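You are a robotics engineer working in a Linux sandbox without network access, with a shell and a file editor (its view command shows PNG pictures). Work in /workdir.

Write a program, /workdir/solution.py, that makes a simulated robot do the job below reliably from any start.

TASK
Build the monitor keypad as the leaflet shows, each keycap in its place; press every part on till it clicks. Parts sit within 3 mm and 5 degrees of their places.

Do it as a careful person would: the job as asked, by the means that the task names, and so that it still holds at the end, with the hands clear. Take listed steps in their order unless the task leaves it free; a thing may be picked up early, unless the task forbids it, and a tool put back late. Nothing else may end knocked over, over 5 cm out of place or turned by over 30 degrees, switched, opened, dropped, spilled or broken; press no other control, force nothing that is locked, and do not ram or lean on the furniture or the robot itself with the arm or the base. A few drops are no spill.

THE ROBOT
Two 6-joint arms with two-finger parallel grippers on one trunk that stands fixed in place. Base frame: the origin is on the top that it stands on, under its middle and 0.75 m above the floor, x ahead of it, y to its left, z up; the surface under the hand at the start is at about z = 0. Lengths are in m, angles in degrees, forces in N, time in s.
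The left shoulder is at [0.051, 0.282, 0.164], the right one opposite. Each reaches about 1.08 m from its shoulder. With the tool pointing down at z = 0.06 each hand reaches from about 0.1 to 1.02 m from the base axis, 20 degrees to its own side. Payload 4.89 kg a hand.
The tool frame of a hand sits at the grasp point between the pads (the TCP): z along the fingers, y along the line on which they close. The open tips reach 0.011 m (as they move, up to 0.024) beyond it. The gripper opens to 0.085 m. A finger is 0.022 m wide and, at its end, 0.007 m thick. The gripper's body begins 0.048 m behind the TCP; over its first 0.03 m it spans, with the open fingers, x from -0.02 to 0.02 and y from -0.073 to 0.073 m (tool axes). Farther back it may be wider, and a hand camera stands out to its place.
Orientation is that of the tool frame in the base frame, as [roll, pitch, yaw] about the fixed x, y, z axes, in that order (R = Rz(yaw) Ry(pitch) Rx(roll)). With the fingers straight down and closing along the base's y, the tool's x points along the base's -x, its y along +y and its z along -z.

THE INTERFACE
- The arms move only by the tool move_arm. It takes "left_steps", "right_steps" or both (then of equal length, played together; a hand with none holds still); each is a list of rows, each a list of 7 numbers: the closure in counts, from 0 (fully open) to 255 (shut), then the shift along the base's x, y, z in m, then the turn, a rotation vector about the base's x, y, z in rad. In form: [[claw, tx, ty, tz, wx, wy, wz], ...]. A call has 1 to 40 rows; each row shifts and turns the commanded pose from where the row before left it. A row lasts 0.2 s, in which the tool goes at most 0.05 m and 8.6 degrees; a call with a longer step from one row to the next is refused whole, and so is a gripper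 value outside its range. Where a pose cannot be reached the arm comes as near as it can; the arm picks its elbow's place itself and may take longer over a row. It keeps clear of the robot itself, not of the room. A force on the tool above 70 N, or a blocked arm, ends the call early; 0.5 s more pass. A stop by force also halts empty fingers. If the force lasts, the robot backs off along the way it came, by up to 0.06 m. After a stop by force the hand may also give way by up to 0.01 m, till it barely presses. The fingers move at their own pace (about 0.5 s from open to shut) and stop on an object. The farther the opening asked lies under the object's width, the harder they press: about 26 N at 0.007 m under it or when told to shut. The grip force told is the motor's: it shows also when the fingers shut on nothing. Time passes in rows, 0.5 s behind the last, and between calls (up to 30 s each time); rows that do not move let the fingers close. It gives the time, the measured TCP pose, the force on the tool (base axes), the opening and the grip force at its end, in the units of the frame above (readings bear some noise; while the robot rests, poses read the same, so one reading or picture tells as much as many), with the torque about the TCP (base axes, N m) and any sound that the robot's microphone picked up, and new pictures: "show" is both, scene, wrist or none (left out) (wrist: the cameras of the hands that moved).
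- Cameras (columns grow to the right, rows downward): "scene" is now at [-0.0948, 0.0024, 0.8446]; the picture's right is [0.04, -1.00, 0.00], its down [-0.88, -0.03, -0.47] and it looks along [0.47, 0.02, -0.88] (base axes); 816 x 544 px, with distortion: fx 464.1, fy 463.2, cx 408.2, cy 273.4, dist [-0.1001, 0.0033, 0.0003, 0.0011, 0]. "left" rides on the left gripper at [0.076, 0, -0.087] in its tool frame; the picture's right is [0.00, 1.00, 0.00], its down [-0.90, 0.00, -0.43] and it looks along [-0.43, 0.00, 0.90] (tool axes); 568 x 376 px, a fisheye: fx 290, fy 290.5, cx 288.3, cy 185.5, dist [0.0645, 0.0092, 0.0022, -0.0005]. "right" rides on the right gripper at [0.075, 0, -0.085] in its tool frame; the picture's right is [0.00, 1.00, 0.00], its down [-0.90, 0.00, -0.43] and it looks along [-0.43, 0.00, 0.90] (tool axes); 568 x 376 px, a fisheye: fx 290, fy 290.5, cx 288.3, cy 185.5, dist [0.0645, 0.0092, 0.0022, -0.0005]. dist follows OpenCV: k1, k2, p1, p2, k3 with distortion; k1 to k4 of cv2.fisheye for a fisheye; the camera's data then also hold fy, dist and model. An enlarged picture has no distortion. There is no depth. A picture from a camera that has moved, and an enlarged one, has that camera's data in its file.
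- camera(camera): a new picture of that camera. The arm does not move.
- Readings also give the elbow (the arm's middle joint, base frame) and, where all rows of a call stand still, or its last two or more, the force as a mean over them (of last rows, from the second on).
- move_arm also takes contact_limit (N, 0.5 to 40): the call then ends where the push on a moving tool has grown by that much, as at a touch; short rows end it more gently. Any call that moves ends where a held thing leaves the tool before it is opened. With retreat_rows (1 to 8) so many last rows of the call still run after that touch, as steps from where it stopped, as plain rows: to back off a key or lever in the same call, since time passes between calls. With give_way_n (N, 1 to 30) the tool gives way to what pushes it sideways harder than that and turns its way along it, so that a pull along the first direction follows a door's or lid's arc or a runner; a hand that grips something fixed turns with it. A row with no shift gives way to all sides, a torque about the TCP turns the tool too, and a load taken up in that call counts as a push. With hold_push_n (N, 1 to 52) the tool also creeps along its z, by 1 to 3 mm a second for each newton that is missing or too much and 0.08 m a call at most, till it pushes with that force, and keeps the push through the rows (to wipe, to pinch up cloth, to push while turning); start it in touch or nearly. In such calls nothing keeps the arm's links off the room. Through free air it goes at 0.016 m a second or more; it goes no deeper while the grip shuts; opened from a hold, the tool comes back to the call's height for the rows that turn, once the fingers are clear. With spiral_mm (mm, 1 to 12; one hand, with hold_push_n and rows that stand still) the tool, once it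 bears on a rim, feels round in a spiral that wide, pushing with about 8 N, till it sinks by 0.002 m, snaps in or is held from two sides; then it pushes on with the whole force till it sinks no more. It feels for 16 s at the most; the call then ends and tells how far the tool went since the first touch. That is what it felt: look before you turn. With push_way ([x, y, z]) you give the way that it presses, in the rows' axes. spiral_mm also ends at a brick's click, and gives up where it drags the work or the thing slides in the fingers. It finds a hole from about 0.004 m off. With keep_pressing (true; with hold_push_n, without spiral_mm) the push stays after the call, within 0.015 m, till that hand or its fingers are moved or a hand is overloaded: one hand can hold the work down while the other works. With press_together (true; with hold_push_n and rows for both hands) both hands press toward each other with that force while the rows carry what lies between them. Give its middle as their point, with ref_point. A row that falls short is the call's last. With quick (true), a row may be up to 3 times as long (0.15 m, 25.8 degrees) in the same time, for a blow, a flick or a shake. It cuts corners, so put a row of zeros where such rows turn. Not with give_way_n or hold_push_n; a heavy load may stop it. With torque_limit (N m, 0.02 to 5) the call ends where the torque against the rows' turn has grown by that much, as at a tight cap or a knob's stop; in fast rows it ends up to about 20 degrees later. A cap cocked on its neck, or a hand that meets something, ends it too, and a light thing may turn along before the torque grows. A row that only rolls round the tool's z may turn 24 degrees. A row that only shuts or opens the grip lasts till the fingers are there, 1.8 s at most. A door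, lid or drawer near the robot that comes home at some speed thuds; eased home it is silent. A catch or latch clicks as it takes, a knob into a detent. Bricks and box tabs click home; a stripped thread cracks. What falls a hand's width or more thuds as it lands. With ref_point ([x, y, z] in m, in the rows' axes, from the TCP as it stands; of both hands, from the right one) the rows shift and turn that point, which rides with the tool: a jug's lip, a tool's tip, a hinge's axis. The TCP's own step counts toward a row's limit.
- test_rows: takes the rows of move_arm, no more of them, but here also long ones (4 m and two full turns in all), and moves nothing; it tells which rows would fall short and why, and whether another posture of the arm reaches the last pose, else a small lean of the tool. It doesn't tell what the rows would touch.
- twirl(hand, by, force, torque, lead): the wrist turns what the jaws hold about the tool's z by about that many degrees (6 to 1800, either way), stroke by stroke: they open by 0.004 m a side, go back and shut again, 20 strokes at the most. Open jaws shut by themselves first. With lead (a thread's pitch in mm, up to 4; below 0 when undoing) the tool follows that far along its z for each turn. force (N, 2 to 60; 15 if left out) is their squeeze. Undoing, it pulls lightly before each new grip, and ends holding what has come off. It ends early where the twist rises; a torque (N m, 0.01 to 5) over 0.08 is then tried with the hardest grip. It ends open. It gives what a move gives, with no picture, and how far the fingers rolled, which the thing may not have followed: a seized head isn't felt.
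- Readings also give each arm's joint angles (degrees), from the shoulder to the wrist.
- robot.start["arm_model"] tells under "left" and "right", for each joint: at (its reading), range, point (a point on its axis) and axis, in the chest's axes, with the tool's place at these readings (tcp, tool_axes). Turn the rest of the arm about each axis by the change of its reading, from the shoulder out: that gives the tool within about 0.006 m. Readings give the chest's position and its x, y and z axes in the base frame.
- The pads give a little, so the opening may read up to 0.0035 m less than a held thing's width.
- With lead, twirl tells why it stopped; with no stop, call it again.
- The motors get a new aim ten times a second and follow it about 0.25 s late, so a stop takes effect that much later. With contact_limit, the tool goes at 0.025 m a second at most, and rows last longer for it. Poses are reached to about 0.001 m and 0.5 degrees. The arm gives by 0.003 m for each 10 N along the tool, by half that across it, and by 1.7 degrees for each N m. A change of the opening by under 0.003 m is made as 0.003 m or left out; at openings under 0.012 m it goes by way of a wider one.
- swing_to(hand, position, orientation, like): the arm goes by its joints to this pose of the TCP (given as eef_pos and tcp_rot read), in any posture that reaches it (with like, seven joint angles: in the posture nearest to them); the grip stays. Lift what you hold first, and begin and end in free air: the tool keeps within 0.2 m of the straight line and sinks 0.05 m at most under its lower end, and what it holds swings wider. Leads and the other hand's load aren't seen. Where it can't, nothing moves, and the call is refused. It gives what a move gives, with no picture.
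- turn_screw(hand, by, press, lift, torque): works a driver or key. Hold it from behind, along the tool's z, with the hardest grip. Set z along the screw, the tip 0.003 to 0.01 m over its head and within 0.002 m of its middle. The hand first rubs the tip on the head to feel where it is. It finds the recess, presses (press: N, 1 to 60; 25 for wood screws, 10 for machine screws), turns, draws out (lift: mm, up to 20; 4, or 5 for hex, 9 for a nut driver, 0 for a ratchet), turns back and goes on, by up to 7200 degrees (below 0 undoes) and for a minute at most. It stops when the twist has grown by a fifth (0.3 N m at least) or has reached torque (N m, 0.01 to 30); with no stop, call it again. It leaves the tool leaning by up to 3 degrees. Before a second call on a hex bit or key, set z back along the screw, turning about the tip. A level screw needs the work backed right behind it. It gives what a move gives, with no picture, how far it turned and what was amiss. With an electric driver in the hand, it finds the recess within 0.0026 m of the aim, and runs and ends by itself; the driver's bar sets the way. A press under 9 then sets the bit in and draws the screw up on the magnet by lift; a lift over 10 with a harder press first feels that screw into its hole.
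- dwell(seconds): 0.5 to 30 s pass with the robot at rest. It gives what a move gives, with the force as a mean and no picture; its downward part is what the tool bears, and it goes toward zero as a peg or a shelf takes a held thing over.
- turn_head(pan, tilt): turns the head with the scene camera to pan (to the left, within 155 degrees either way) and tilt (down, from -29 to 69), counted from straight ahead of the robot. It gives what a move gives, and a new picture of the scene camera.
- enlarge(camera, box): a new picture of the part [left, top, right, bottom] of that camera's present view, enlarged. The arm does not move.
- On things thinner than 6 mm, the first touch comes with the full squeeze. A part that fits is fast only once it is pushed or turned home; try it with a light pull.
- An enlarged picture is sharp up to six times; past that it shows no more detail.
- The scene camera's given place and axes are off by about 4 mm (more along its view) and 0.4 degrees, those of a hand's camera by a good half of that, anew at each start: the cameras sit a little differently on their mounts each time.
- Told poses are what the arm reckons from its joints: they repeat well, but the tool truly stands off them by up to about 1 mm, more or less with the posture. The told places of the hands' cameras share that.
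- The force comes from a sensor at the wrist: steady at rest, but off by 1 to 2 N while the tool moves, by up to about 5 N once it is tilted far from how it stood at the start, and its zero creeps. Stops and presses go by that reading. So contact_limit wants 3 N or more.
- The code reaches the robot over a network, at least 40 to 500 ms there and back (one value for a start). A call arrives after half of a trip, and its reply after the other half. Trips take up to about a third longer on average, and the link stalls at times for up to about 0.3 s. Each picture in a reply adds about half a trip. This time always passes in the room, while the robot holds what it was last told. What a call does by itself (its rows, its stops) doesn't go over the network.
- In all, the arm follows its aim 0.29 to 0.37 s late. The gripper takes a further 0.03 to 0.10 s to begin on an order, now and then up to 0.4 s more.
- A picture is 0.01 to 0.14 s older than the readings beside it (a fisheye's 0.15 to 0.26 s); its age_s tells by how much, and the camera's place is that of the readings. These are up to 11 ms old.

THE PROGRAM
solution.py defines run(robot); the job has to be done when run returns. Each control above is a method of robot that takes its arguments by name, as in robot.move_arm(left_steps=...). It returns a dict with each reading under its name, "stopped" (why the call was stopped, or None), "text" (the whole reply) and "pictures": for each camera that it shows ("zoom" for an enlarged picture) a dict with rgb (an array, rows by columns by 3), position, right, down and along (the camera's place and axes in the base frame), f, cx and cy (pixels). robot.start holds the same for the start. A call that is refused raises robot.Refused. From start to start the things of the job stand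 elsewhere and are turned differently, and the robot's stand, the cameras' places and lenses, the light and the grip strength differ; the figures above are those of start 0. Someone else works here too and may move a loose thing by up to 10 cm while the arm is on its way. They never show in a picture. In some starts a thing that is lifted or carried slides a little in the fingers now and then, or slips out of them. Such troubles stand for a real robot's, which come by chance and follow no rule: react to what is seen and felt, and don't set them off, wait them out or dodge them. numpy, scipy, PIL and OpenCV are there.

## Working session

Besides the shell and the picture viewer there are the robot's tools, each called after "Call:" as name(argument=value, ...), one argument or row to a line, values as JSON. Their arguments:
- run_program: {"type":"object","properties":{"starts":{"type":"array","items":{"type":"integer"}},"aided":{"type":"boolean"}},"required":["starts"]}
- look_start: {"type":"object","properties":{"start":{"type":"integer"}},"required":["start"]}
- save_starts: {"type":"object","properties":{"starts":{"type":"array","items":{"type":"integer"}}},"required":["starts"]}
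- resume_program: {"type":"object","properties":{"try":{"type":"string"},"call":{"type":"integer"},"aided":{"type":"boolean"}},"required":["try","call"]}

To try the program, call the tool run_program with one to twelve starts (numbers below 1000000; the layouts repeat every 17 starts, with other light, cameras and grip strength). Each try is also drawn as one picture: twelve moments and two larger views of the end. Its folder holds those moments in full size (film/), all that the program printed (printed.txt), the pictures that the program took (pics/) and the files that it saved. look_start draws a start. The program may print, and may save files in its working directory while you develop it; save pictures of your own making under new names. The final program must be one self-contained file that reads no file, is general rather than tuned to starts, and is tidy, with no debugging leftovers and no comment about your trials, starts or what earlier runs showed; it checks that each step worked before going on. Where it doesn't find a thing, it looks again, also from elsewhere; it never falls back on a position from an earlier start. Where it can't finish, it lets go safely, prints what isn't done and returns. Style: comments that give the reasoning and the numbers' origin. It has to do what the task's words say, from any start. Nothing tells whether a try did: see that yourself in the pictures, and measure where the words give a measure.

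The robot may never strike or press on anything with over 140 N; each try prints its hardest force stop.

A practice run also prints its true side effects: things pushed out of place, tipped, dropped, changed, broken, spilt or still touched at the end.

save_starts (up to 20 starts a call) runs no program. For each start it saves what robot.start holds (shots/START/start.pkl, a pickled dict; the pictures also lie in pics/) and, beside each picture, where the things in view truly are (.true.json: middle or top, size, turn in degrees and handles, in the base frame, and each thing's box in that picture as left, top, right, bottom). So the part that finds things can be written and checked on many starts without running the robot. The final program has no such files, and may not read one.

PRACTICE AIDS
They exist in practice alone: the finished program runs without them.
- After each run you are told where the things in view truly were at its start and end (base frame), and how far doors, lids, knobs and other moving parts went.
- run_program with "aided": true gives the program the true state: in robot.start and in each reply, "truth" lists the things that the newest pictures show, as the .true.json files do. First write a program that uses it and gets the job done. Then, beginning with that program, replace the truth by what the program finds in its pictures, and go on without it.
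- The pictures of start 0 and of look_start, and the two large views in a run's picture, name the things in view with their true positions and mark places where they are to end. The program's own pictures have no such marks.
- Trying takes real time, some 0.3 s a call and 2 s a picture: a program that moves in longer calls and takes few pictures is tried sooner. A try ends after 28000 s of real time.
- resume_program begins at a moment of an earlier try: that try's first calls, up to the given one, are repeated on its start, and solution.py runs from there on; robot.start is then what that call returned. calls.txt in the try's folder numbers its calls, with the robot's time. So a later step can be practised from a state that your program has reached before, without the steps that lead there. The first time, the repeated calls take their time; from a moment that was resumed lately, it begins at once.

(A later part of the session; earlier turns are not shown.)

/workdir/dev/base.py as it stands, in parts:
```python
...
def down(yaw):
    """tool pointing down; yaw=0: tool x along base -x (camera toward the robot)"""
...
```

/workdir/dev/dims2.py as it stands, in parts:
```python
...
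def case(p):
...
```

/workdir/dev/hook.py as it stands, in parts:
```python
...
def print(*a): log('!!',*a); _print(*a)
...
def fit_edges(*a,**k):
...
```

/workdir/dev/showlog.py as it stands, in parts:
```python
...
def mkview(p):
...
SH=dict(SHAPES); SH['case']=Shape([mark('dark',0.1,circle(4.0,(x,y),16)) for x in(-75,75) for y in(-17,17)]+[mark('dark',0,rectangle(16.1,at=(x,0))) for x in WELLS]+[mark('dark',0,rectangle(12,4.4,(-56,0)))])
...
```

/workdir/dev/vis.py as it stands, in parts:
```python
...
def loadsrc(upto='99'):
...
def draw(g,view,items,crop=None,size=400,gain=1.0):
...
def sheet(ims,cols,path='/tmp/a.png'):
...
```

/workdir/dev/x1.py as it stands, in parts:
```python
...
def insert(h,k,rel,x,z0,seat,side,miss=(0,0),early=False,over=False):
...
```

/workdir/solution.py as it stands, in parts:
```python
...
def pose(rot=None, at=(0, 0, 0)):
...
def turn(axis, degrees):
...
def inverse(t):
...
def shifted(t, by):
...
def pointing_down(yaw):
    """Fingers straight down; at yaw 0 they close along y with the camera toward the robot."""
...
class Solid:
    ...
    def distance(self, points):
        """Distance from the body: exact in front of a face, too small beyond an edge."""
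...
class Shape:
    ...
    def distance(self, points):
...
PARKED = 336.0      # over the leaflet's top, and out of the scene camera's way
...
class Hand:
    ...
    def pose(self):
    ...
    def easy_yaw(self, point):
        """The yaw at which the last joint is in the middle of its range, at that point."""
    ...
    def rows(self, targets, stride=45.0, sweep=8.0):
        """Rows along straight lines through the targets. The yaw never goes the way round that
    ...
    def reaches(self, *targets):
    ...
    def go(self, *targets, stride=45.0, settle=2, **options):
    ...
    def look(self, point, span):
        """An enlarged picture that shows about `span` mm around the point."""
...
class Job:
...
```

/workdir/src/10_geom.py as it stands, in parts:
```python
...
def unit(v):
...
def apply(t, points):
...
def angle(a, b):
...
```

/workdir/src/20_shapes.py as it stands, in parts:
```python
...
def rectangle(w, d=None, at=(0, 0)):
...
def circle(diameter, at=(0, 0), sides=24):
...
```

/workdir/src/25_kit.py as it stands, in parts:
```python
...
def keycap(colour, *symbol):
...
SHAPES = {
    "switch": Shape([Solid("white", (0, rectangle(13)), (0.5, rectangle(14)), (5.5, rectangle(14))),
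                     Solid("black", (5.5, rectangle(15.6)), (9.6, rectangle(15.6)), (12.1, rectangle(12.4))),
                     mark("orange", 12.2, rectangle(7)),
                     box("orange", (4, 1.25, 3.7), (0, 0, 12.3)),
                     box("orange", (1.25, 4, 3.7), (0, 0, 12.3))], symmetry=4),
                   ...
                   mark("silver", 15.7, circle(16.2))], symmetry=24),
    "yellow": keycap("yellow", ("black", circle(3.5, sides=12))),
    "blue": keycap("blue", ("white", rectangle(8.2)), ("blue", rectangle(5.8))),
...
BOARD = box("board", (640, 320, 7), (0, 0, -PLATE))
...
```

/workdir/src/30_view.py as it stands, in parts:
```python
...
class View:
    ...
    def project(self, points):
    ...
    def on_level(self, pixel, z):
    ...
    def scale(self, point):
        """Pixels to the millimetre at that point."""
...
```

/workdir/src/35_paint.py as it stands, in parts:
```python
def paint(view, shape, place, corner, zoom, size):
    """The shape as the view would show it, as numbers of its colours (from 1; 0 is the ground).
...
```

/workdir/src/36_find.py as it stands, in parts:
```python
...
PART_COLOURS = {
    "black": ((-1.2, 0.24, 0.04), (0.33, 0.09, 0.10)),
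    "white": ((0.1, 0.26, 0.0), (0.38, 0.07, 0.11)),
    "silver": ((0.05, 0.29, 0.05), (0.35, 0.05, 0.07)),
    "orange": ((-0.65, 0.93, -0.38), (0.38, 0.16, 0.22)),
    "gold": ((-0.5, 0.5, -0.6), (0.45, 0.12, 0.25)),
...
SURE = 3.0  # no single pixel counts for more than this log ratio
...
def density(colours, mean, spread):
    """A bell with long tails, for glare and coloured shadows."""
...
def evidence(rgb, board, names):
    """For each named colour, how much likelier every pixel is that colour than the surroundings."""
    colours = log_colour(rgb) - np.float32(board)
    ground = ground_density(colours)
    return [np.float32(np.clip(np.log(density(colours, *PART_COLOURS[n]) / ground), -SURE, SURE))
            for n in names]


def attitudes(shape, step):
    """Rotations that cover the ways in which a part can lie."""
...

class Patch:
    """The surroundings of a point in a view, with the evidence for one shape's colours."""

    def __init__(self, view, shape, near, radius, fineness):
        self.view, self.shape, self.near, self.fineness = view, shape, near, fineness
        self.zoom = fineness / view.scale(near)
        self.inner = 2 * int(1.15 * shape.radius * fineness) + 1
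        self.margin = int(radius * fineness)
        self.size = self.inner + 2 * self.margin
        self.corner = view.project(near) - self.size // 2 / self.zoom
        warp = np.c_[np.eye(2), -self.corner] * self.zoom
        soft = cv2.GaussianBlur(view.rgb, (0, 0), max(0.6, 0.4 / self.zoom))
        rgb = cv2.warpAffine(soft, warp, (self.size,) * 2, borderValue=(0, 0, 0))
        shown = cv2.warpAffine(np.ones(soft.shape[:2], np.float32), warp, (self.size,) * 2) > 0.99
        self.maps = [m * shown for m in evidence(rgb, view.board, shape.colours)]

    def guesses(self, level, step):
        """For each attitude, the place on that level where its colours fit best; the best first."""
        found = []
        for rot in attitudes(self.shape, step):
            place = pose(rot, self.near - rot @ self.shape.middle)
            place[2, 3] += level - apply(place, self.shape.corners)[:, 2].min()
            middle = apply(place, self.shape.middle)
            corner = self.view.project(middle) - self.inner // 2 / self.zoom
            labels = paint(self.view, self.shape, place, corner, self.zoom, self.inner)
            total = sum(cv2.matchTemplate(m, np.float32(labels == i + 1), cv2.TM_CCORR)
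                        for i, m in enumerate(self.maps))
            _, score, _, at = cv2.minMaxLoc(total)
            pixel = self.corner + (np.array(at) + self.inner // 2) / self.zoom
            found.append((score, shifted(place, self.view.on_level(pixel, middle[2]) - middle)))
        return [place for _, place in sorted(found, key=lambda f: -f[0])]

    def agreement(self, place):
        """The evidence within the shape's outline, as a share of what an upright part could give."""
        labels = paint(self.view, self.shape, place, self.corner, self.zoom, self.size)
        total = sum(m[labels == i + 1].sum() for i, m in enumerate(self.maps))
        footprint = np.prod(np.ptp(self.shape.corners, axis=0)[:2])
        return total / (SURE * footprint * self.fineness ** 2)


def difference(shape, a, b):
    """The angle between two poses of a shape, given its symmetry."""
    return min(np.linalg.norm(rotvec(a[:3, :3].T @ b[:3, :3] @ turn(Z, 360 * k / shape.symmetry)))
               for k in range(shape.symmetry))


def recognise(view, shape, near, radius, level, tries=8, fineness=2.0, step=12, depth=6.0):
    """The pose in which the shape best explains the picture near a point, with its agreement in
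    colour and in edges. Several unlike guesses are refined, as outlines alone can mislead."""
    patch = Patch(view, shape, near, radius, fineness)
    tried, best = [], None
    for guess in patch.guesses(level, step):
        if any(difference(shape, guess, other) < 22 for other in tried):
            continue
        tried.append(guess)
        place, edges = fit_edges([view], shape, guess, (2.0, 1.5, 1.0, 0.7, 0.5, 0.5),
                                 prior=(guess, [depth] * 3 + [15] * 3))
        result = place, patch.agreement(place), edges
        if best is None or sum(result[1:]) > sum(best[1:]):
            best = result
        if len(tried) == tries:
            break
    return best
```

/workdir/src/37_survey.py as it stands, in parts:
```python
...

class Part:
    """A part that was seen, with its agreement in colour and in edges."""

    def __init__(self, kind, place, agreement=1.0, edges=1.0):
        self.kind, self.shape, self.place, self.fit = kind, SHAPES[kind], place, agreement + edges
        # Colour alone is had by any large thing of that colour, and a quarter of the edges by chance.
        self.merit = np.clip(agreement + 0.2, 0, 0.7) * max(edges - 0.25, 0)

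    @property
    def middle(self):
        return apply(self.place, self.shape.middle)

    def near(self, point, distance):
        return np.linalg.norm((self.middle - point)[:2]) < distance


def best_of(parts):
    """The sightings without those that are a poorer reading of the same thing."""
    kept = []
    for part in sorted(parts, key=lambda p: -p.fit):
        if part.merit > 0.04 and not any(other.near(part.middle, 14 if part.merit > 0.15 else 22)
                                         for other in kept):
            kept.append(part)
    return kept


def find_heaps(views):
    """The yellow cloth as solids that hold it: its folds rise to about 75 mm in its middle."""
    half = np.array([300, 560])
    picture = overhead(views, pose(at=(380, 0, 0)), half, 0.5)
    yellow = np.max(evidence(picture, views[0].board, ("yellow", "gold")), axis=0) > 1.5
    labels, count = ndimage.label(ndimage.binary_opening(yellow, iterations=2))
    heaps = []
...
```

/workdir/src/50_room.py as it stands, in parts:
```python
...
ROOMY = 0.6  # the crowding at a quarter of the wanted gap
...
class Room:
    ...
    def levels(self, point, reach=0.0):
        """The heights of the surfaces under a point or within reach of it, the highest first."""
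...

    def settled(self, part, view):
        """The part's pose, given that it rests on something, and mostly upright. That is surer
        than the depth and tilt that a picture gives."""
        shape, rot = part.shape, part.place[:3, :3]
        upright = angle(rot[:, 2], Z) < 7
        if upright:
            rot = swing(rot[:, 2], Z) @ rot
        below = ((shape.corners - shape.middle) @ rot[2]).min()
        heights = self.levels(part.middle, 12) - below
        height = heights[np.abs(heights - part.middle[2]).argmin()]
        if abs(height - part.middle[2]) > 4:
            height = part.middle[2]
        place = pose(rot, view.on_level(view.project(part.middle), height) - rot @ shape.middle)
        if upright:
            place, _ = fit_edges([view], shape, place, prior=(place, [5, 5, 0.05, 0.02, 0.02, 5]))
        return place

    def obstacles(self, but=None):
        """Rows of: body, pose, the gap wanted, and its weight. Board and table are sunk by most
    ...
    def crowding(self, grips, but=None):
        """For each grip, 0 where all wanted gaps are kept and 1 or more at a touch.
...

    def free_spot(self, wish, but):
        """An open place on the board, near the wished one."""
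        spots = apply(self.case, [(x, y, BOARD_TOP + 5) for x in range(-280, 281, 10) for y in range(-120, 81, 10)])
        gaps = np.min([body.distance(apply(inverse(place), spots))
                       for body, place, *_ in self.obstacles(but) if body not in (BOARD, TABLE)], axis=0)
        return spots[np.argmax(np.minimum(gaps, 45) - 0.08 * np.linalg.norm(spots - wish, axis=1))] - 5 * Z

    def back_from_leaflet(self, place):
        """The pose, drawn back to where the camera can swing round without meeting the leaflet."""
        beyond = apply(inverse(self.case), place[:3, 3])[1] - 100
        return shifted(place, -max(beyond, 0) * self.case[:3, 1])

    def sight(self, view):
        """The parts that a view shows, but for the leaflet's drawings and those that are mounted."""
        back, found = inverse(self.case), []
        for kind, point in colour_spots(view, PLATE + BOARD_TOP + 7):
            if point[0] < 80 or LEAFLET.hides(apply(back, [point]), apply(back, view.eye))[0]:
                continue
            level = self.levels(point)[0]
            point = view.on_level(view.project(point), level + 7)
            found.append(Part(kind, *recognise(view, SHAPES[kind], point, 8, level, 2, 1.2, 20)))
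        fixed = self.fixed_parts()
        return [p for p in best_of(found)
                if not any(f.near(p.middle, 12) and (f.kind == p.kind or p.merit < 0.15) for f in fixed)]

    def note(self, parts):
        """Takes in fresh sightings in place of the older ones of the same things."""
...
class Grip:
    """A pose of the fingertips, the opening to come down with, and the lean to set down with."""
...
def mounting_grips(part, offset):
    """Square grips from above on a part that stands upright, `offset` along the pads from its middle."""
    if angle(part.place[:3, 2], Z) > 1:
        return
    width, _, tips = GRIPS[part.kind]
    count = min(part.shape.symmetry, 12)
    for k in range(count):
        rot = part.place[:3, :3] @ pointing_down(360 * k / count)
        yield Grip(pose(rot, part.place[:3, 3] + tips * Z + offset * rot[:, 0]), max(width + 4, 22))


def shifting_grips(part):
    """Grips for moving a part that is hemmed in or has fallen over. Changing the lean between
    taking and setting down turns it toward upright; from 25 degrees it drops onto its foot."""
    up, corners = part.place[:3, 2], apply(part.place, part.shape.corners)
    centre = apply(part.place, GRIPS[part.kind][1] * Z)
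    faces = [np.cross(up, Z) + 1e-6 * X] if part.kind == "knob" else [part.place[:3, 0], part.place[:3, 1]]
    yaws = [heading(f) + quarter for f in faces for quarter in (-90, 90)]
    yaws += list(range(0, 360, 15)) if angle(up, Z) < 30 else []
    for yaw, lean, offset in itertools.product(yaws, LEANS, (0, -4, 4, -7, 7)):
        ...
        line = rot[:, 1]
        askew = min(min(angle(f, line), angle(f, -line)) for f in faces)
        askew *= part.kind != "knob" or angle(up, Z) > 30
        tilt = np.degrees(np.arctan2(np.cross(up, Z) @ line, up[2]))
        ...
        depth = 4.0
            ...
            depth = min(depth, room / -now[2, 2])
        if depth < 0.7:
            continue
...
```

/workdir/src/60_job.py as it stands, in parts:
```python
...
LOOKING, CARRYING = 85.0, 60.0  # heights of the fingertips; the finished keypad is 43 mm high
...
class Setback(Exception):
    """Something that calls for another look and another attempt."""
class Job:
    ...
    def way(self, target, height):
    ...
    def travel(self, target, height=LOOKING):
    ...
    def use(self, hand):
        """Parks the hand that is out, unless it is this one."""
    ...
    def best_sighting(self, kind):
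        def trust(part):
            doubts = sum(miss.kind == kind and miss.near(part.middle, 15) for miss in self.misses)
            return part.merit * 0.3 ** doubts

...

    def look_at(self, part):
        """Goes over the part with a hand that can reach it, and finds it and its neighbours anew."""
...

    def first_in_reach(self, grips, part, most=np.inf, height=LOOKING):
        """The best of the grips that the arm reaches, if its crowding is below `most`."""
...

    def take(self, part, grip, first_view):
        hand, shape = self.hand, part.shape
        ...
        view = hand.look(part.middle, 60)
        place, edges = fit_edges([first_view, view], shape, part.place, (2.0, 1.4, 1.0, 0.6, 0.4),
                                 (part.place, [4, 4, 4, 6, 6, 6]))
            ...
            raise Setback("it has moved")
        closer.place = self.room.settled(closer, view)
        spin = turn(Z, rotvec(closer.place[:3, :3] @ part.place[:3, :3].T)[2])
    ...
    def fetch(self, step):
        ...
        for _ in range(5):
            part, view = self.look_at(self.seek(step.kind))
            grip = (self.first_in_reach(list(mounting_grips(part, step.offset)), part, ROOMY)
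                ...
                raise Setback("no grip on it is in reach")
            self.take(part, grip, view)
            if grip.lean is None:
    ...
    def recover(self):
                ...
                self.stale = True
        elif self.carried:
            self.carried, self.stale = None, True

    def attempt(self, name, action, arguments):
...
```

View /workdir/runs/020_start9/film.png

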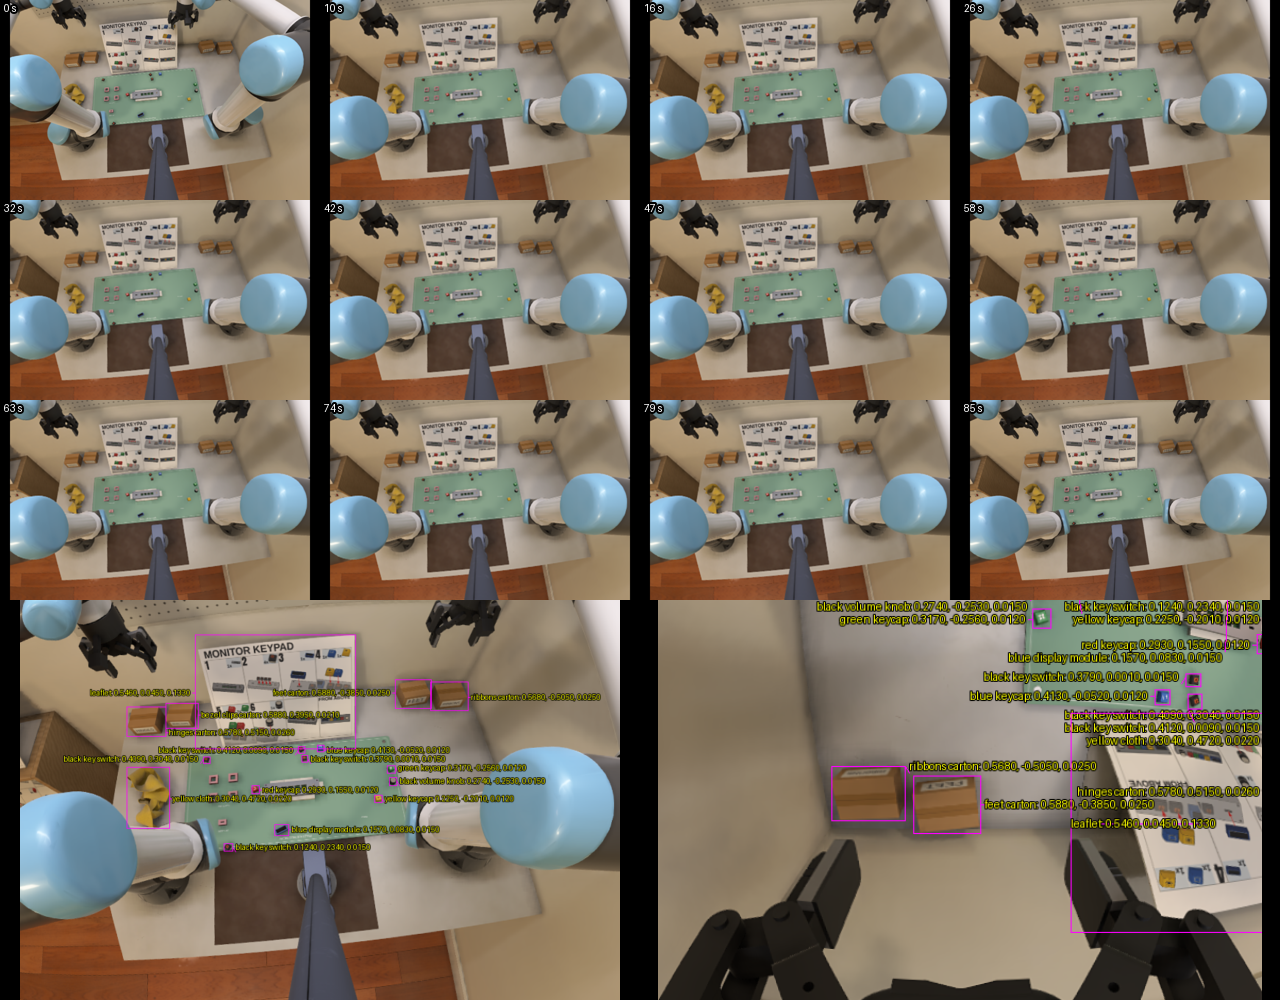

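```bash
cd /workdir; cat > dev/x3.py <<'EOF'

def run(robot):
    job=Job(robot)
    for hand in job.hands:
        hand.go(shifted(hand.pose, (PARKED - hand.pose[2, 3]) * Z), hand.parking)
    def test(hand,*t):
        return hand.robot.test_rows(**{hand.side + "_steps": hand.rows(t, 150, 30)[:40]})['text']
    L,R=job.hands
    f=open('out.txt','w')
    for p in ((124,234),(130,300),(190,300),(200,380),(110,150)):
        print(p,'easy %.0f'%L.easy_yaw(np.r_[p,0]),file=f)
        for lean in (0,15,30,45):
            out=''
            for yaw in range(-150,121,30):
                rot=pointing_down(yaw)@turn(Y,lean)
                t=test(L,pose(rot,(330,230,100)),pose(rot,(*p,85)),pose(rot,(*p,11)))
                out+=' %4d'%yaw if 'every row is in reach' in t else '    .'
            print('  lean %2d'%lean,out,file=f)
    f.close()
EOF
cat src/*.py dev/x3.py > solution.py
```

```text
(no output)
```

Call:
run_program(
  starts=[9],
  aided=true,
)

```text
start 9: the program ran to its end; ended at 94 s after 202 calls; force stops 0; side effects: none; picture: runs/021_start9/film.png
truly, at the start (base frame, m): black key switch middle [0.409, 0.304, 0.015], turned 161.0 degrees; black key switch middle [0.379, 0.001, 0.015], turned 2.0 degrees; black key switch middle [0.124, 0.234, 0.015], turned -126.0 degrees; black key switch middle [0.412, 0.009, 0.015], turned 119.0 degrees; yellow keycap middle [0.225, -0.201, 0.012], turned -83.0 degrees; blue keycap middle [0.413, -0.052, 0.012], turned 91.0 degrees; green keycap middle [0.317, -0.256, 0.012], turned 111.0 degrees; red keycap middle [0.293, 0.155, 0.012], turned -157.0 degrees; blue display module middle [0.157, 0.083, 0.015], turned 112.0 degrees; black volume knob middle [0.274, -0.253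, 0.015], turned -96.0 degrees; leaflet middle [0.546, 0.045, 0.133], turned -90.0 degrees; bezel clips carton middle [0.588, 0.395, 0.021], turned -96.0 degrees; feet carton middle [0.588, -0.385, 0.025], turned -83.0 degrees; hinges carton middle [0.578, 0.515, 0.026], turned -93.0 degrees; ribbons carton middle [0.568, -0.505, 0.025], turned -88.0 degrees; yellow cloth middle [0.304, 0.472, 0.022], its own corners [[0.194, 0.441, 0.001], [0.318, 0.435, 0.001], [0.348, 0.552, 0.001], [0.275, 0.418, 0.022]], 18% lying open
truly, at the end (base frame, m): black key switch middle [0.409, 0.304, 0.015], turned 161.0 degrees; black key switch middle [0.379, 0.001, 0.015], turned 2.0 degrees; black key switch middle [0.124, 0.234, 0.015], turned -126.0 degrees; black key switch middle [0.412, 0.009, 0.015], turned 119.0 degrees; yellow keycap middle [0.225, -0.201, 0.012], turned -83.0 degrees; blue keycap middle [0.413, -0.052, 0.012], turned 91.0 degrees; green keycap middle [0.317, -0.256, 0.012], turned 111.0 degrees; red keycap middle [0.293, 0.155, 0.012], turned -157.0 degrees; blue display module middle [0.157, 0.083, 0.015], turned 112.0 degrees; black volume knob middle [0.274, -0.253, 0.015], turned -96.0 degrees; feet carton middle [0.588, -0.385, 0.025], turned -83.0 degrees; bezel clips carton middle [0.588, 0.395, 0.021], turned -96.0 degrees; ribbons carton middle [0.568, -0.505, 0.025], turned -88.0 degrees; yellow cloth middle [0.304, 0.472, 0.022], its own corners [[0.194, 0.441, 0.001], [0.318, 0.435, 0.001], [0.348, 0.552, 0.001], [0.275, 0.418, 0.022]], 18% lying open; hinges carton middle [0.578, 0.515, 0.026], turned -93.0 degrees; leaflet middle [0.546, 0.045, 0.133], turned -90.0 degrees
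```

```bash
cd /workdir; cat runs/021_start9/out.txt
```

```text
(124, 234) easy -33
  lean  0     .    .    .    .    .    .    .    .    .    .
  lean 15     . -120  -90  -60    .    .    .    .    .    .
  lean 30     . -120  -90  -60  -30    .    .    .    .    .
  lean 45  -150 -120  -90  -60  -30    0    .    .    .    .
(130, 300) easy 13
  lean  0     .    .    .    .    .    .    .    .    .    .
  lean 15     .    .    .    .    .    .    .    .    .    .
  lean 30     .    .  -90  -60    .    .    .    .    .    .
  lean 45     . -120  -90  -60  -30    .    .    .    .    .
(190, 300) easy 7
  lean  0     .    .    .    .    .    .    .    .    .    .
  lean 15     .    .    .  -60  -30    .    .    .    .    .
  lean 30     .    .  -90  -60  -30    0    .    .    .    .
  lean 45     . -120  -90  -60  -30    0   30    .    .    .
(200, 380) easy 33
  lean  0     .    .    .    .    .    .    .    .    .    .
  lean 15     .    .    .    .    .    .    .    .    .    .
  lean 30     .    .    .  -60  -30    0    .    .    .    .
  lean 45     .    .    .  -60  -30    0   30    .    .    .
(110, 150) easy -66
  lean  0  -150 -120  -90  -60  -30    0   30   60   90    .
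  lean 15  -150 -120  -90  -60  -30    0   30    .    .    .
  lean 30  -150 -120  -90  -60  -30    0   30    .    .    .
  lean 45     .    .  -90  -60  -30    0   30    .    .    .
```

```bash
cd /workdir; cat > dev/t2.py <<'EOF'
import sys; sys.path.insert(0,'/workdir/dev')
from showlog import *
L=pickle.load(open('runs/019_start45/log.pkl','rb'))
print([(i,t) for i,(t,_,_) in enumerate(L[:14])])
v=mkview(L[6][1])
L2=pickle.load(open('runs/019_start42/log.pkl','rb'))
ims=[draw(g,v,[],(np.array([603,380,5.]),80),400),draw(g,v,[],(np.array([661,185,5.]),80),400)]
for i in (40,41): ims.append(draw(g,mkview(L2[i][1]),[(SH[k],T) for k,T in L2[i][2]],None,400))
sheet(ims,4)
EOF
python3 dev/t2.py; cat dev/tsurvey.py
```

```text
[(0, 'look'), (1, 'look'), (2, 'look'), (3, 'look'), (4, 'look'), (5, 'look'), (6, 'tile'), (7, 'tile'), (8, 'tile'), (9, 'tile'), (10, 'tile'), (11, 'tile'), (12, 'wide'), (13, 'close')]
import sys,time; sys.path.insert(0,'/workdir/dev')
from vis import *
g=loadsrc('39'); globals().update(g)
np.set_printoptions(precision=1, suppress=True, linewidth=200)
def kind(n): return 'switch' if 'switch' in n else 'display' if 'display' in n else 'knob' if 'knob' in n else n.split()[0]
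for s in (4,6,8,13,10,29):
    d=pickle.load(open(f'/workdir/runs/007_start{s}/data.pkl','rb'))
    V=[View(unpack(e['pic'])) for e in d['D'] if e['what']=='tile']
    b=board_colour(np.vstack([v.rgb for v in V]))
    for v in V: v.board=b
    sc,T=find_case(V); off=T[:3,3]-d['case']*1000; off[2]=0
    tr=[(kind(t['name']),1000*np.array(t['centre'])+off) for t in d['truth'] if any(k in t['name'] for k in('switch','keycap','display','knob'))]
    t0=time.time(); F=[]; n=0
    for v in V:
        for k,p in colour_spots(v,14):
            if p[0]>T[0,3]+170 or p[0]<90: continue
            n+=1; a,e,P=recognise(v,SHAPES[k],p,8,7,tries=2,fineness=1.2,step=20); F.append((a+e,a,e,k,apply(P,SHAPES[k].middle)))
    print(s,n,'%.1fs'%(time.time()-t0)); K=[]
    for f in sorted(F,key=lambda f:-f[0]):
        near=[q for q in K if np.hypot(*(f[4]-q[4])[:2])<14]
        if near:
            if f[3]!=near[0][3] and f[0]>near[0][0]-0.3: print('      alt',near[0][3],f[3],'%.2f %.2f'%f[1:3])
            continue
        K.append(f); t=min(tr,key=lambda t:np.hypot(*(t[1]-f[4])[:2])); e=np.hypot(*(t[1]-f[4])[:2])
        if f[0]>0.4 or e<12: print('   %s %.2f %.2f'%(f[3],f[1],f[2]),('ok %.0f'%e if t[0]==f[3] else 'WRONG '+t[0]) if e<12 else 'FALSE %s'%f[4])
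```

View /tmp/a.png

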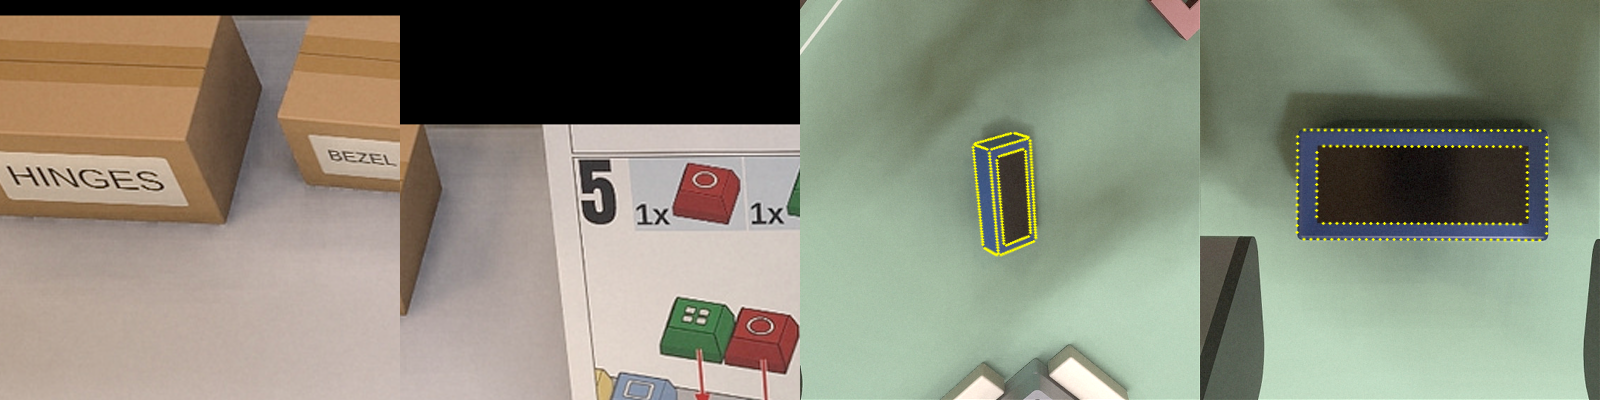

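```bash
cd /workdir; python3 - <<'EOF'
import re
p='src/36_find.py'; s=open(p).read()
a=s.index('class Patch:'); b=s.index('def difference(')
s=s[:a]+'''class Patch:
    """The surroundings of a point in a view, with the evidence for one shape's colours and edges."""

    def __init__(self, view, shape, near, radius, fineness):
        self.view, self.shape, self.fineness = view, shape, fineness
        self.zoom = fineness / view.scale(near)
        self.inner = 2 * int(1.15 * shape.radius * fineness) + 1
        self.size = self.inner + 2 * int(radius * fineness)
        self.corner = view.project(near) - self.size // 2 / self.zoom
        warp = np.c_[np.eye(2), -self.corner] * self.zoom
        soft = cv2.GaussianBlur(view.rgb, (0, 0), max(0.6, 0.4 / self.zoom))
        rgb = cv2.warpAffine(soft, warp, (self.size,) * 2, borderMode=cv2.BORDER_REPLICATE)
        shown = cv2.warpAffine(np.ones(soft.shape[:2], np.float32), warp, (self.size,) * 2) > 0.99
        self.maps = [m * shown for m in evidence(rgb, view.board, shape.colours)]
        # Edges are far steeper than the soft shadows, which stay under 0.5 in root tones a mm.
        slope = sum(g ** 2 for g in np.gradient(np.sqrt(rgb + 4), axis=(0, 1))).sum(2) * fineness ** 2
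        self.outlines = cv2.GaussianBlur(slope / (slope + 1), (0, 0), 0.5 * fineness) - 0.25

    def locate(self, place):
        """The pixel to which the shape's middle is best moved, and the evidence for it there."""
        corner = self.view.project(apply(place, self.shape.middle)) - self.inner // 2 / self.zoom
        labels = paint(self.view, self.shape, place, corner, self.zoom, self.inner)
        borders = cv2.morphologyEx(labels, cv2.MORPH_GRADIENT, np.ones((2, 2))) > 0
        total = sum(cv2.matchTemplate(m, np.float32(labels == i + 1), cv2.TM_CCORR) for i, m in enumerate(self.maps))
        total += cv2.matchTemplate(self.outlines, np.float32(borders), cv2.TM_CCORR) * 5 * self.fineness
        _, score, _, at = cv2.minMaxLoc(total)
        return self.corner + (np.array(at) + self.inner // 2) / self.zoom, score

    def agreement(self, place):
        """The evidence within the shape's outline, as a share of what an upright part could give."""
        labels = paint(self.view, self.shape, place, self.corner, self.zoom, self.size)
        total = sum(m[labels == i + 1].sum() for i, m in enumerate(self.maps))
        footprint = np.prod(np.ptp(self.shape.corners, axis=0)[:2])
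        return total / (SURE * footprint * self.fineness ** 2)


def meeting_point(views, pixels, height):
    """The point nearest to the rays through those pixels. The height decides only what they leave open."""
    normal, aim = 0.02 * np.outer(Z, Z), 0.02 * height * Z
    for view, pixel in zip(views, pixels):
        ray = unit(view.on_level(pixel, height) - view.eye)
        across = np.eye(3) - np.outer(ray, ray)
        normal, aim = normal + across, aim + across @ view.eye
    return np.linalg.solve(normal, aim)


def guesses(patches, near, level, step):
    """For each attitude, the place near that level where the shape fits best; the best first."""
    shape, found = patches[0].shape, []
    for rot in attitudes(shape, step):
        place = pose(rot, near - rot @ shape.middle)
        place[2, 3] += level - apply(place, shape.corners)[:, 2].min()
        middle = apply(place, shape.middle)
        pixels, scores = zip(*(patch.locate(place) for patch in patches))
        found.append((sum(scores), shifted(place, meeting_point([p.view for p in patches], pixels, middle[2]) - middle)))
    return [place for _, place in sorted(found, key=lambda f: -f[0])]


'''+s[b:]
a=s.index('def recognise(')
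s=s[:a]+'''class Part:
    """A part that was seen, with its agreement in colour and in edges."""

    def __init__(self, kind, place, agreement=1.0, edges=1.0):
        self.kind, self.shape, self.place, self.fit = kind, SHAPES[kind], place, agreement + edges
        # Colour alone is had by any large thing of that colour, and a quarter of the edges by chance.
        self.merit = np.clip(agreement + 0.2, 0, 0.7) * max(edges - 0.25, 0)

    @property
    def middle(self):
        return apply(self.place, self.shape.middle)

    @property
    def tilt(self):
        return angle(self.place[:3, 2], Z)

    def near(self, point, distance):
        return np.linalg.norm((self.middle - point)[:2]) < distance


def recognise(views, kind, near, radius, level, tries=8, fineness=2.0, step=12):
    """The part as it best explains the pictures near a point. Several unlike guesses are refined,
    as outlines alone can mislead; in a close race the upright one wins."""
    shape, tried, found = SHAPES[kind], [], []
    patches = [Patch(view, shape, near, radius, fineness) for view in views]
    for guess in guesses(patches, near, level, step):
        if len(tried) < tries and all(difference(shape, guess, other) > 22 for other in tried):
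            tried.append(guess)
            place, edges = fit_edges(views, shape, guess, (2.0, 1.5, 1.0, 0.7, 0.5, 0.5), (guess, [6] * 3 + [15] * 3))
            found.append(Part(kind, place, np.mean([patch.agreement(place) for patch in patches]), edges))
    return max(found, key=lambda part: part.fit + 0.05 * (part.tilt < 7))
'''
s=s.replace('''    return [np.float32(np.clip(np.log(density(colours, *PART_COLOURS[n]) / ground), -SURE, SURE))
            for n in names]''','''    return [np.float32(np.clip(np.log(density(colours, *PART_COLOURS[n]) / ground), -SURE, 0.7 if n == "white" else SURE))
            for n in names]''')
s=s.replace('''    """For each named colour, how much likelier every pixel is that colour than the surroundings."""''','''    """For each named colour, how much likelier every pixel is that colour than the surroundings.
    White is never sure, as the table looks much the same in a warm light."""''')
open(p,'w').write(s)

p='src/37_survey.py'; s=open(p).read()
a=s.index('class Part:'); b=s.index('def best_of(')
s=s[:a]+s[b:]
open(p,'w').write(s)

p='src/25_kit.py'; s=open(p).read()
s=s.replace('''keycap("yellow", ("black", circle(3.5, sides=12))),''','''keycap("yellow", ("black", circle(3.5, sides=12)),
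                     *[("black", rectangle(1.7, 0.8, (3.6, 0)) @ turn(Z, a)[:2, :2]) for a in range(0, 360, 45)]),''')
open(p,'w').write(s)
EOF
cat > dev/t1.py <<'EOF'
import sys; sys.path.insert(0,'/workdir/dev')
from showlog import *
np.set_printoptions(precision=1,suppress=True,linewidth=200)
def dbg(run,idx,kind,near,level,n=5):
    L=pickle.load(open(run+'/log.pkl','rb')); V=[]
    for i in idx:
        p=L[i][1]; v=mkview(p); v.board=p['board']; V.append(v)
    shape=SHAPES[kind]; near=np.array(near,float)
    P=[Patch(v,shape,near,12,2.0) for v in V]; tried=[]; ims=[]
    for k,gs in enumerate(guesses(P,near,level,12)):
        if any(difference(shape,gs,o)<22 for o in tried): continue
        tried.append(gs)
        pl,e=fit_edges(V,shape,gs,(2.0,1.5,1.0,0.7,0.5,0.5),prior=(gs,[6]*3+[15]*3))
        print(k,'guess tilt %.0f -> tilt %.0f agr %.2f edges %.2f'%(angle(gs[:3,2],Z),angle(pl[:3,2],Z),np.mean([p.agreement(pl) for p in P]),e),apply(pl,shape.middle))
        ims.append(draw(g,V[-1],[(shape,pl)],(near,20),200))
        if len(tried)==n: break
    ims.append(cv2.cvtColor(cv2.resize(np.uint8(255*(P[-1].outlines+.25)),(200,200)),cv2.COLOR_GRAY2BGR))
    return ims
if __name__=='__main__':
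  sheet(dbg('runs/019_start45',[45],'yellow',(251,-300,12),7)+dbg('runs/019_start45',[45,46],'yellow',(251,-300,12),7)+dbg('runs/019_start38',[27],'switch',(432,333,7),0)+dbg('runs/019_start40',[12,13],'switch',(358,377,7),0),6)
EOF
python3 dev/t1.py
```

```text
0 guess tilt 0 -> tilt 1 agr 0.86 edges 0.55 [ 250.7 -300.1   11.8]
1 guess tilt 180 -> tilt 179 agr 0.98 edges 0.51 [ 250.4 -297.8   11.6]
2 guess tilt 138 -> tilt 136 agr 0.94 edges 0.34 [ 251.1 -298.5   14.8]
3 guess tilt 25 -> tilt 23 agr 0.84 edges 0.31 [ 250.1 -299.    14.5]
4 guess tilt 25 -> tilt 24 agr 0.77 edges 0.36 [ 249.1 -297.4   17.1]
0 guess tilt 0 -> tilt 1 agr 0.83 edges 0.51 [ 250.8 -300.3   12.1]
1 guess tilt 180 -> tilt 170 agr 0.87 edges 0.30 [ 250.8 -299.2    9. ]
4 guess tilt 25 -> tilt 22 agr 0.75 edges 0.24 [ 250.9 -301.     9.9]
5 guess tilt 25 -> tilt 21 agr 0.71 edges 0.27 [ 251.7 -299.4   12.5]
6 guess tilt 25 -> tilt 24 agr 0.73 edges 0.20 [ 250.2 -299.9   10.9]
0 guess tilt 138 -> tilt 140 agr 0.37 edges 0.60 [428.2 333.8   7.2]
3 guess tilt 110 -> tilt 114 agr 0.21 edges 0.29 [427.6 334.   10.2]
4 guess tilt 138 -> tilt 140 agr 0.21 edges 0.13 [428.7 333.1   6.7]
6 guess tilt 138 -> tilt 136 agr 0.18 edges 0.15 [426.9 335.    7.1]
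7 guess tilt 180 -> tilt 178 agr 0.12 edges 0.26 [426.8 332.1   8.5]
0 guess tilt 86 -> tilt 81 agr 0.71 edges 0.60 [354.7 377.    8.2]
2 guess tilt 55 -> tilt 57 agr 0.64 edges 0.28 [353.5 378.6   8.7]
6 guess tilt 86 -> tilt 87 agr 0.57 edges 0.20 [354.2 376.3   8.1]
7 guess tilt 55 -> tilt 55 agr 0.55 edges 0.16 [353.5 378.    8.4]
8 guess tilt 55 -> tilt 55 agr 0.49 edges 0.15 [354.8 378.5   6.2]
```

View /tmp/a.png

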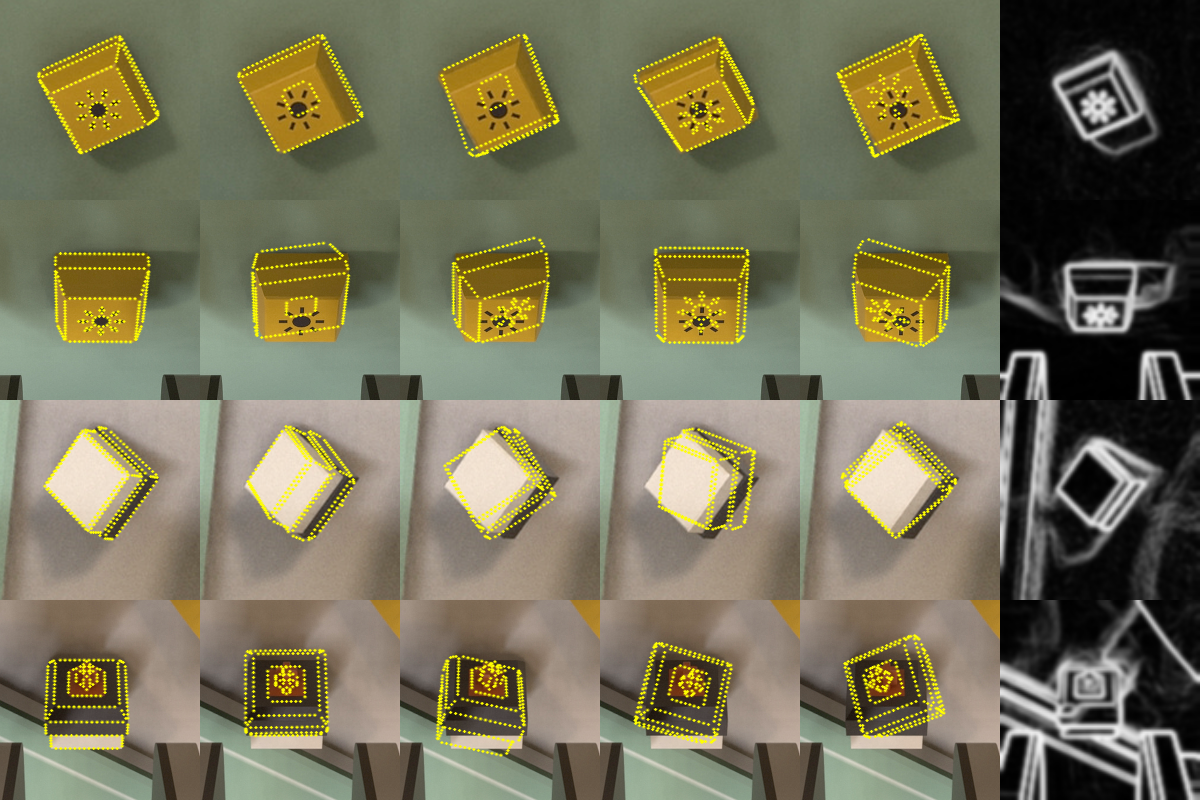

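```bash
cd /workdir; python3 - <<'EOF'
def sub(p,a,b,n=1):
    s=open(p).read(); assert s.count(a)>=1,(p,a); open(p,'w').write(s.replace(a,b))
sub('src/25_kit.py','''keycap("yellow", ("black", circle(3.5, sides=12)),
                     *[("black", rectangle(1.7, 0.8, (3.6, 0)) @ turn(Z, a)[:2, :2]) for a in range(0, 360, 45)]),''','''keycap("yellow", ("black", circle(3.5, sides=12))),''')
R='src/50_room.py'
sub(R,'''    def settled(self, part, view):''','''    def settled(self, part, views):''')
sub(R,'''        upright = angle(rot[:, 2], Z) < 7
''','''        upright = part.tilt < 7
''')
sub(R,'''        place = pose(rot, view.on_level(view.project(part.middle), height) - rot @ shape.middle)
        if upright:
            place, _ = fit_edges([view], shape, place, prior=(place, [5, 5, 0.05, 0.02, 0.02, 5]))''','''        middle = np.mean([view.on_level(view.project(part.middle), height) for view in views], axis=0)
        place = pose(rot, middle - rot @ shape.middle)
        if upright:
            place, _ = fit_edges(views, shape, place, prior=(place, [5, 5, 0.05, 0.02, 0.02, 5]))''')
sub(R,'def free_spot(self, wish, but):','def free_spot(self, wish):')
sub(R,'self.obstacles(but) if body not in','self.obstacles() if body not in')
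sub(R,'found.append(Part(kind, *recognise(view, SHAPES[kind], point, 8, level, 2, 1.2, 20)))','found.append(recognise([view], kind, point, 8, level, 2, 1.2, 20))')
sub(R,'''    if angle(part.place[:3, 2], Z) > 1:''','''    if part.tilt > 1:''')
sub(R,'''if angle(up, Z) < 30 else []''','''if part.tilt < 30 else []''')
sub(R,'''or angle(up, Z) > 30''','''or part.tilt > 30''')
sub(R,'''        if depth < 0.7:''','''        if depth < -0.7:''')
sub(R,'''    def back_from_leaflet(self, place):''','''    def off_board(self, point):
        x, y, _ = apply(inverse(self.case), point)
        return max(BOARD.distance(np.array([x, y, np.mean(BOARD.levels)])), 0)

    def back_from_leaflet(self, place):''')
J='src/60_job.py'
sub(J,'''            return part.merit * 0.3 ** doubts''','''            return part.merit * 0.3 ** (doubts + self.room.off_board(part.middle) / 100)''')
s=open(J).read()
a=s.index('    def look_at(self, part):'); b=s.index('    def first_in_reach(')
s=s[:a]+'''    def lookouts(self, part):
        """Takes out a hand that can reach the part, and gives one or two poses to see it from.
        Close to a shoulder only a hand that leans in from the far side gets down."""
        side = part.middle[1] - self.room.case[1, 3] + (110 * self.hand.sign if self.hand else 0)
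        for lean, hand in itertools.product((0, 35), self.hands if side > 0 else self.hands[::-1]):
            self.use(hand)
            found = []
            for yaw in (0, -70, 70, -35, 35, -120, 120):
                rot = pointing_down(hand.easy_yaw(part.middle) + yaw) @ turn(Y, lean)
                low = pose(rot, (*part.middle[:2], 10))
                above = shifted(low, (10 - LOOKING) / -rot[2, 2] * rot[:, 2])
                if self.room.crowding([Grip(above, 86)])[0] < ROOMY and hand.reaches(*self.way(above, LOOKING), low):
                    found.append(above)
                if len(found) == 2:
                    break
            if found:
                return found
        self.misses.append(part)
        raise Setback("it lies out of reach")

    def look_at(self, part):
        """Finds the part and its neighbours anew from close by."""
        views = []
        for above in self.lookouts(part):
            self.hand.claw = 0
            self.travel(above)
            views.append(self.hand.look(part.middle, 130))
        self.room.loose.remove(part)
        around = best_of([other for view in views for other in self.room.sight(view)])
        self.room.note(around)
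        near = min([p.middle for p in around if p.kind == part.kind and p.merit > 0.1] or [part.middle],
                   key=lambda middle: np.linalg.norm(middle - part.middle))
        found = recognise(views, part.kind, near, 12, self.room.levels(near)[0])
        if found.merit < 0.07 or any(p.fit > found.fit + 0.15 and p.kind != found.kind and p.near(found.middle, 10)
                                     for p in around):
            self.misses.append(part)
            self.stale = True
            raise Setback("it is not where it was seen")
        found.place = self.room.settled(found, views)
        self.room.note([found])
        return found, views

'''+s[b:]
open(J,'w').write(s)
sub(J,'def take(self, part, grip, first_view):','def take(self, part, grip, views):')
sub(J,'fit_edges([first_view, view], shape','fit_edges(views + [view], shape')
sub(J,'self.room.settled(closer, view)','self.room.settled(closer, [view])')
sub(J,'part, view = self.look_at(','part, views = self.look_at(')
sub(J,'self.take(part, grip, view)','self.take(part, grip, views)')
sub(J,'''        elif self.carried:
            self.carried, self.stale = None, True
''','''        elif self.hand:
            self.carried, self.stale = None, self.stale or self.carried is not None
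            self.hand.go(shifted(self.hand.pose, 25 * Z), stride=15, settle=0)
''')
EOF
grep -n "LOOKING) / -rot" src/60_job.py; python3 - <<'EOF'
import sys; sys.path.insert(0,'/workdir/dev')
from vis import *
g=loadsrc(); globals().update(g)
rot=pointing_down(0)@turn(Y,35); low=pose(rot,(100,0,10)); print(shifted(low,(10-LOOKING)/-rot[2,2]*rot[:,2]).round(2))
EOF
cat src/*.py dev/hook.py > solution.py
```

```text
155:                above = shifted(low, (10 - LOOKING) / -rot[2, 2] * rot[:, 2])
[[ -0.82   0.    -0.57 152.52]
 [  0.     1.     0.     0.  ]
 [  0.57   0.    -0.82  85.  ]
 [  0.     0.     0.     1.  ]]
```

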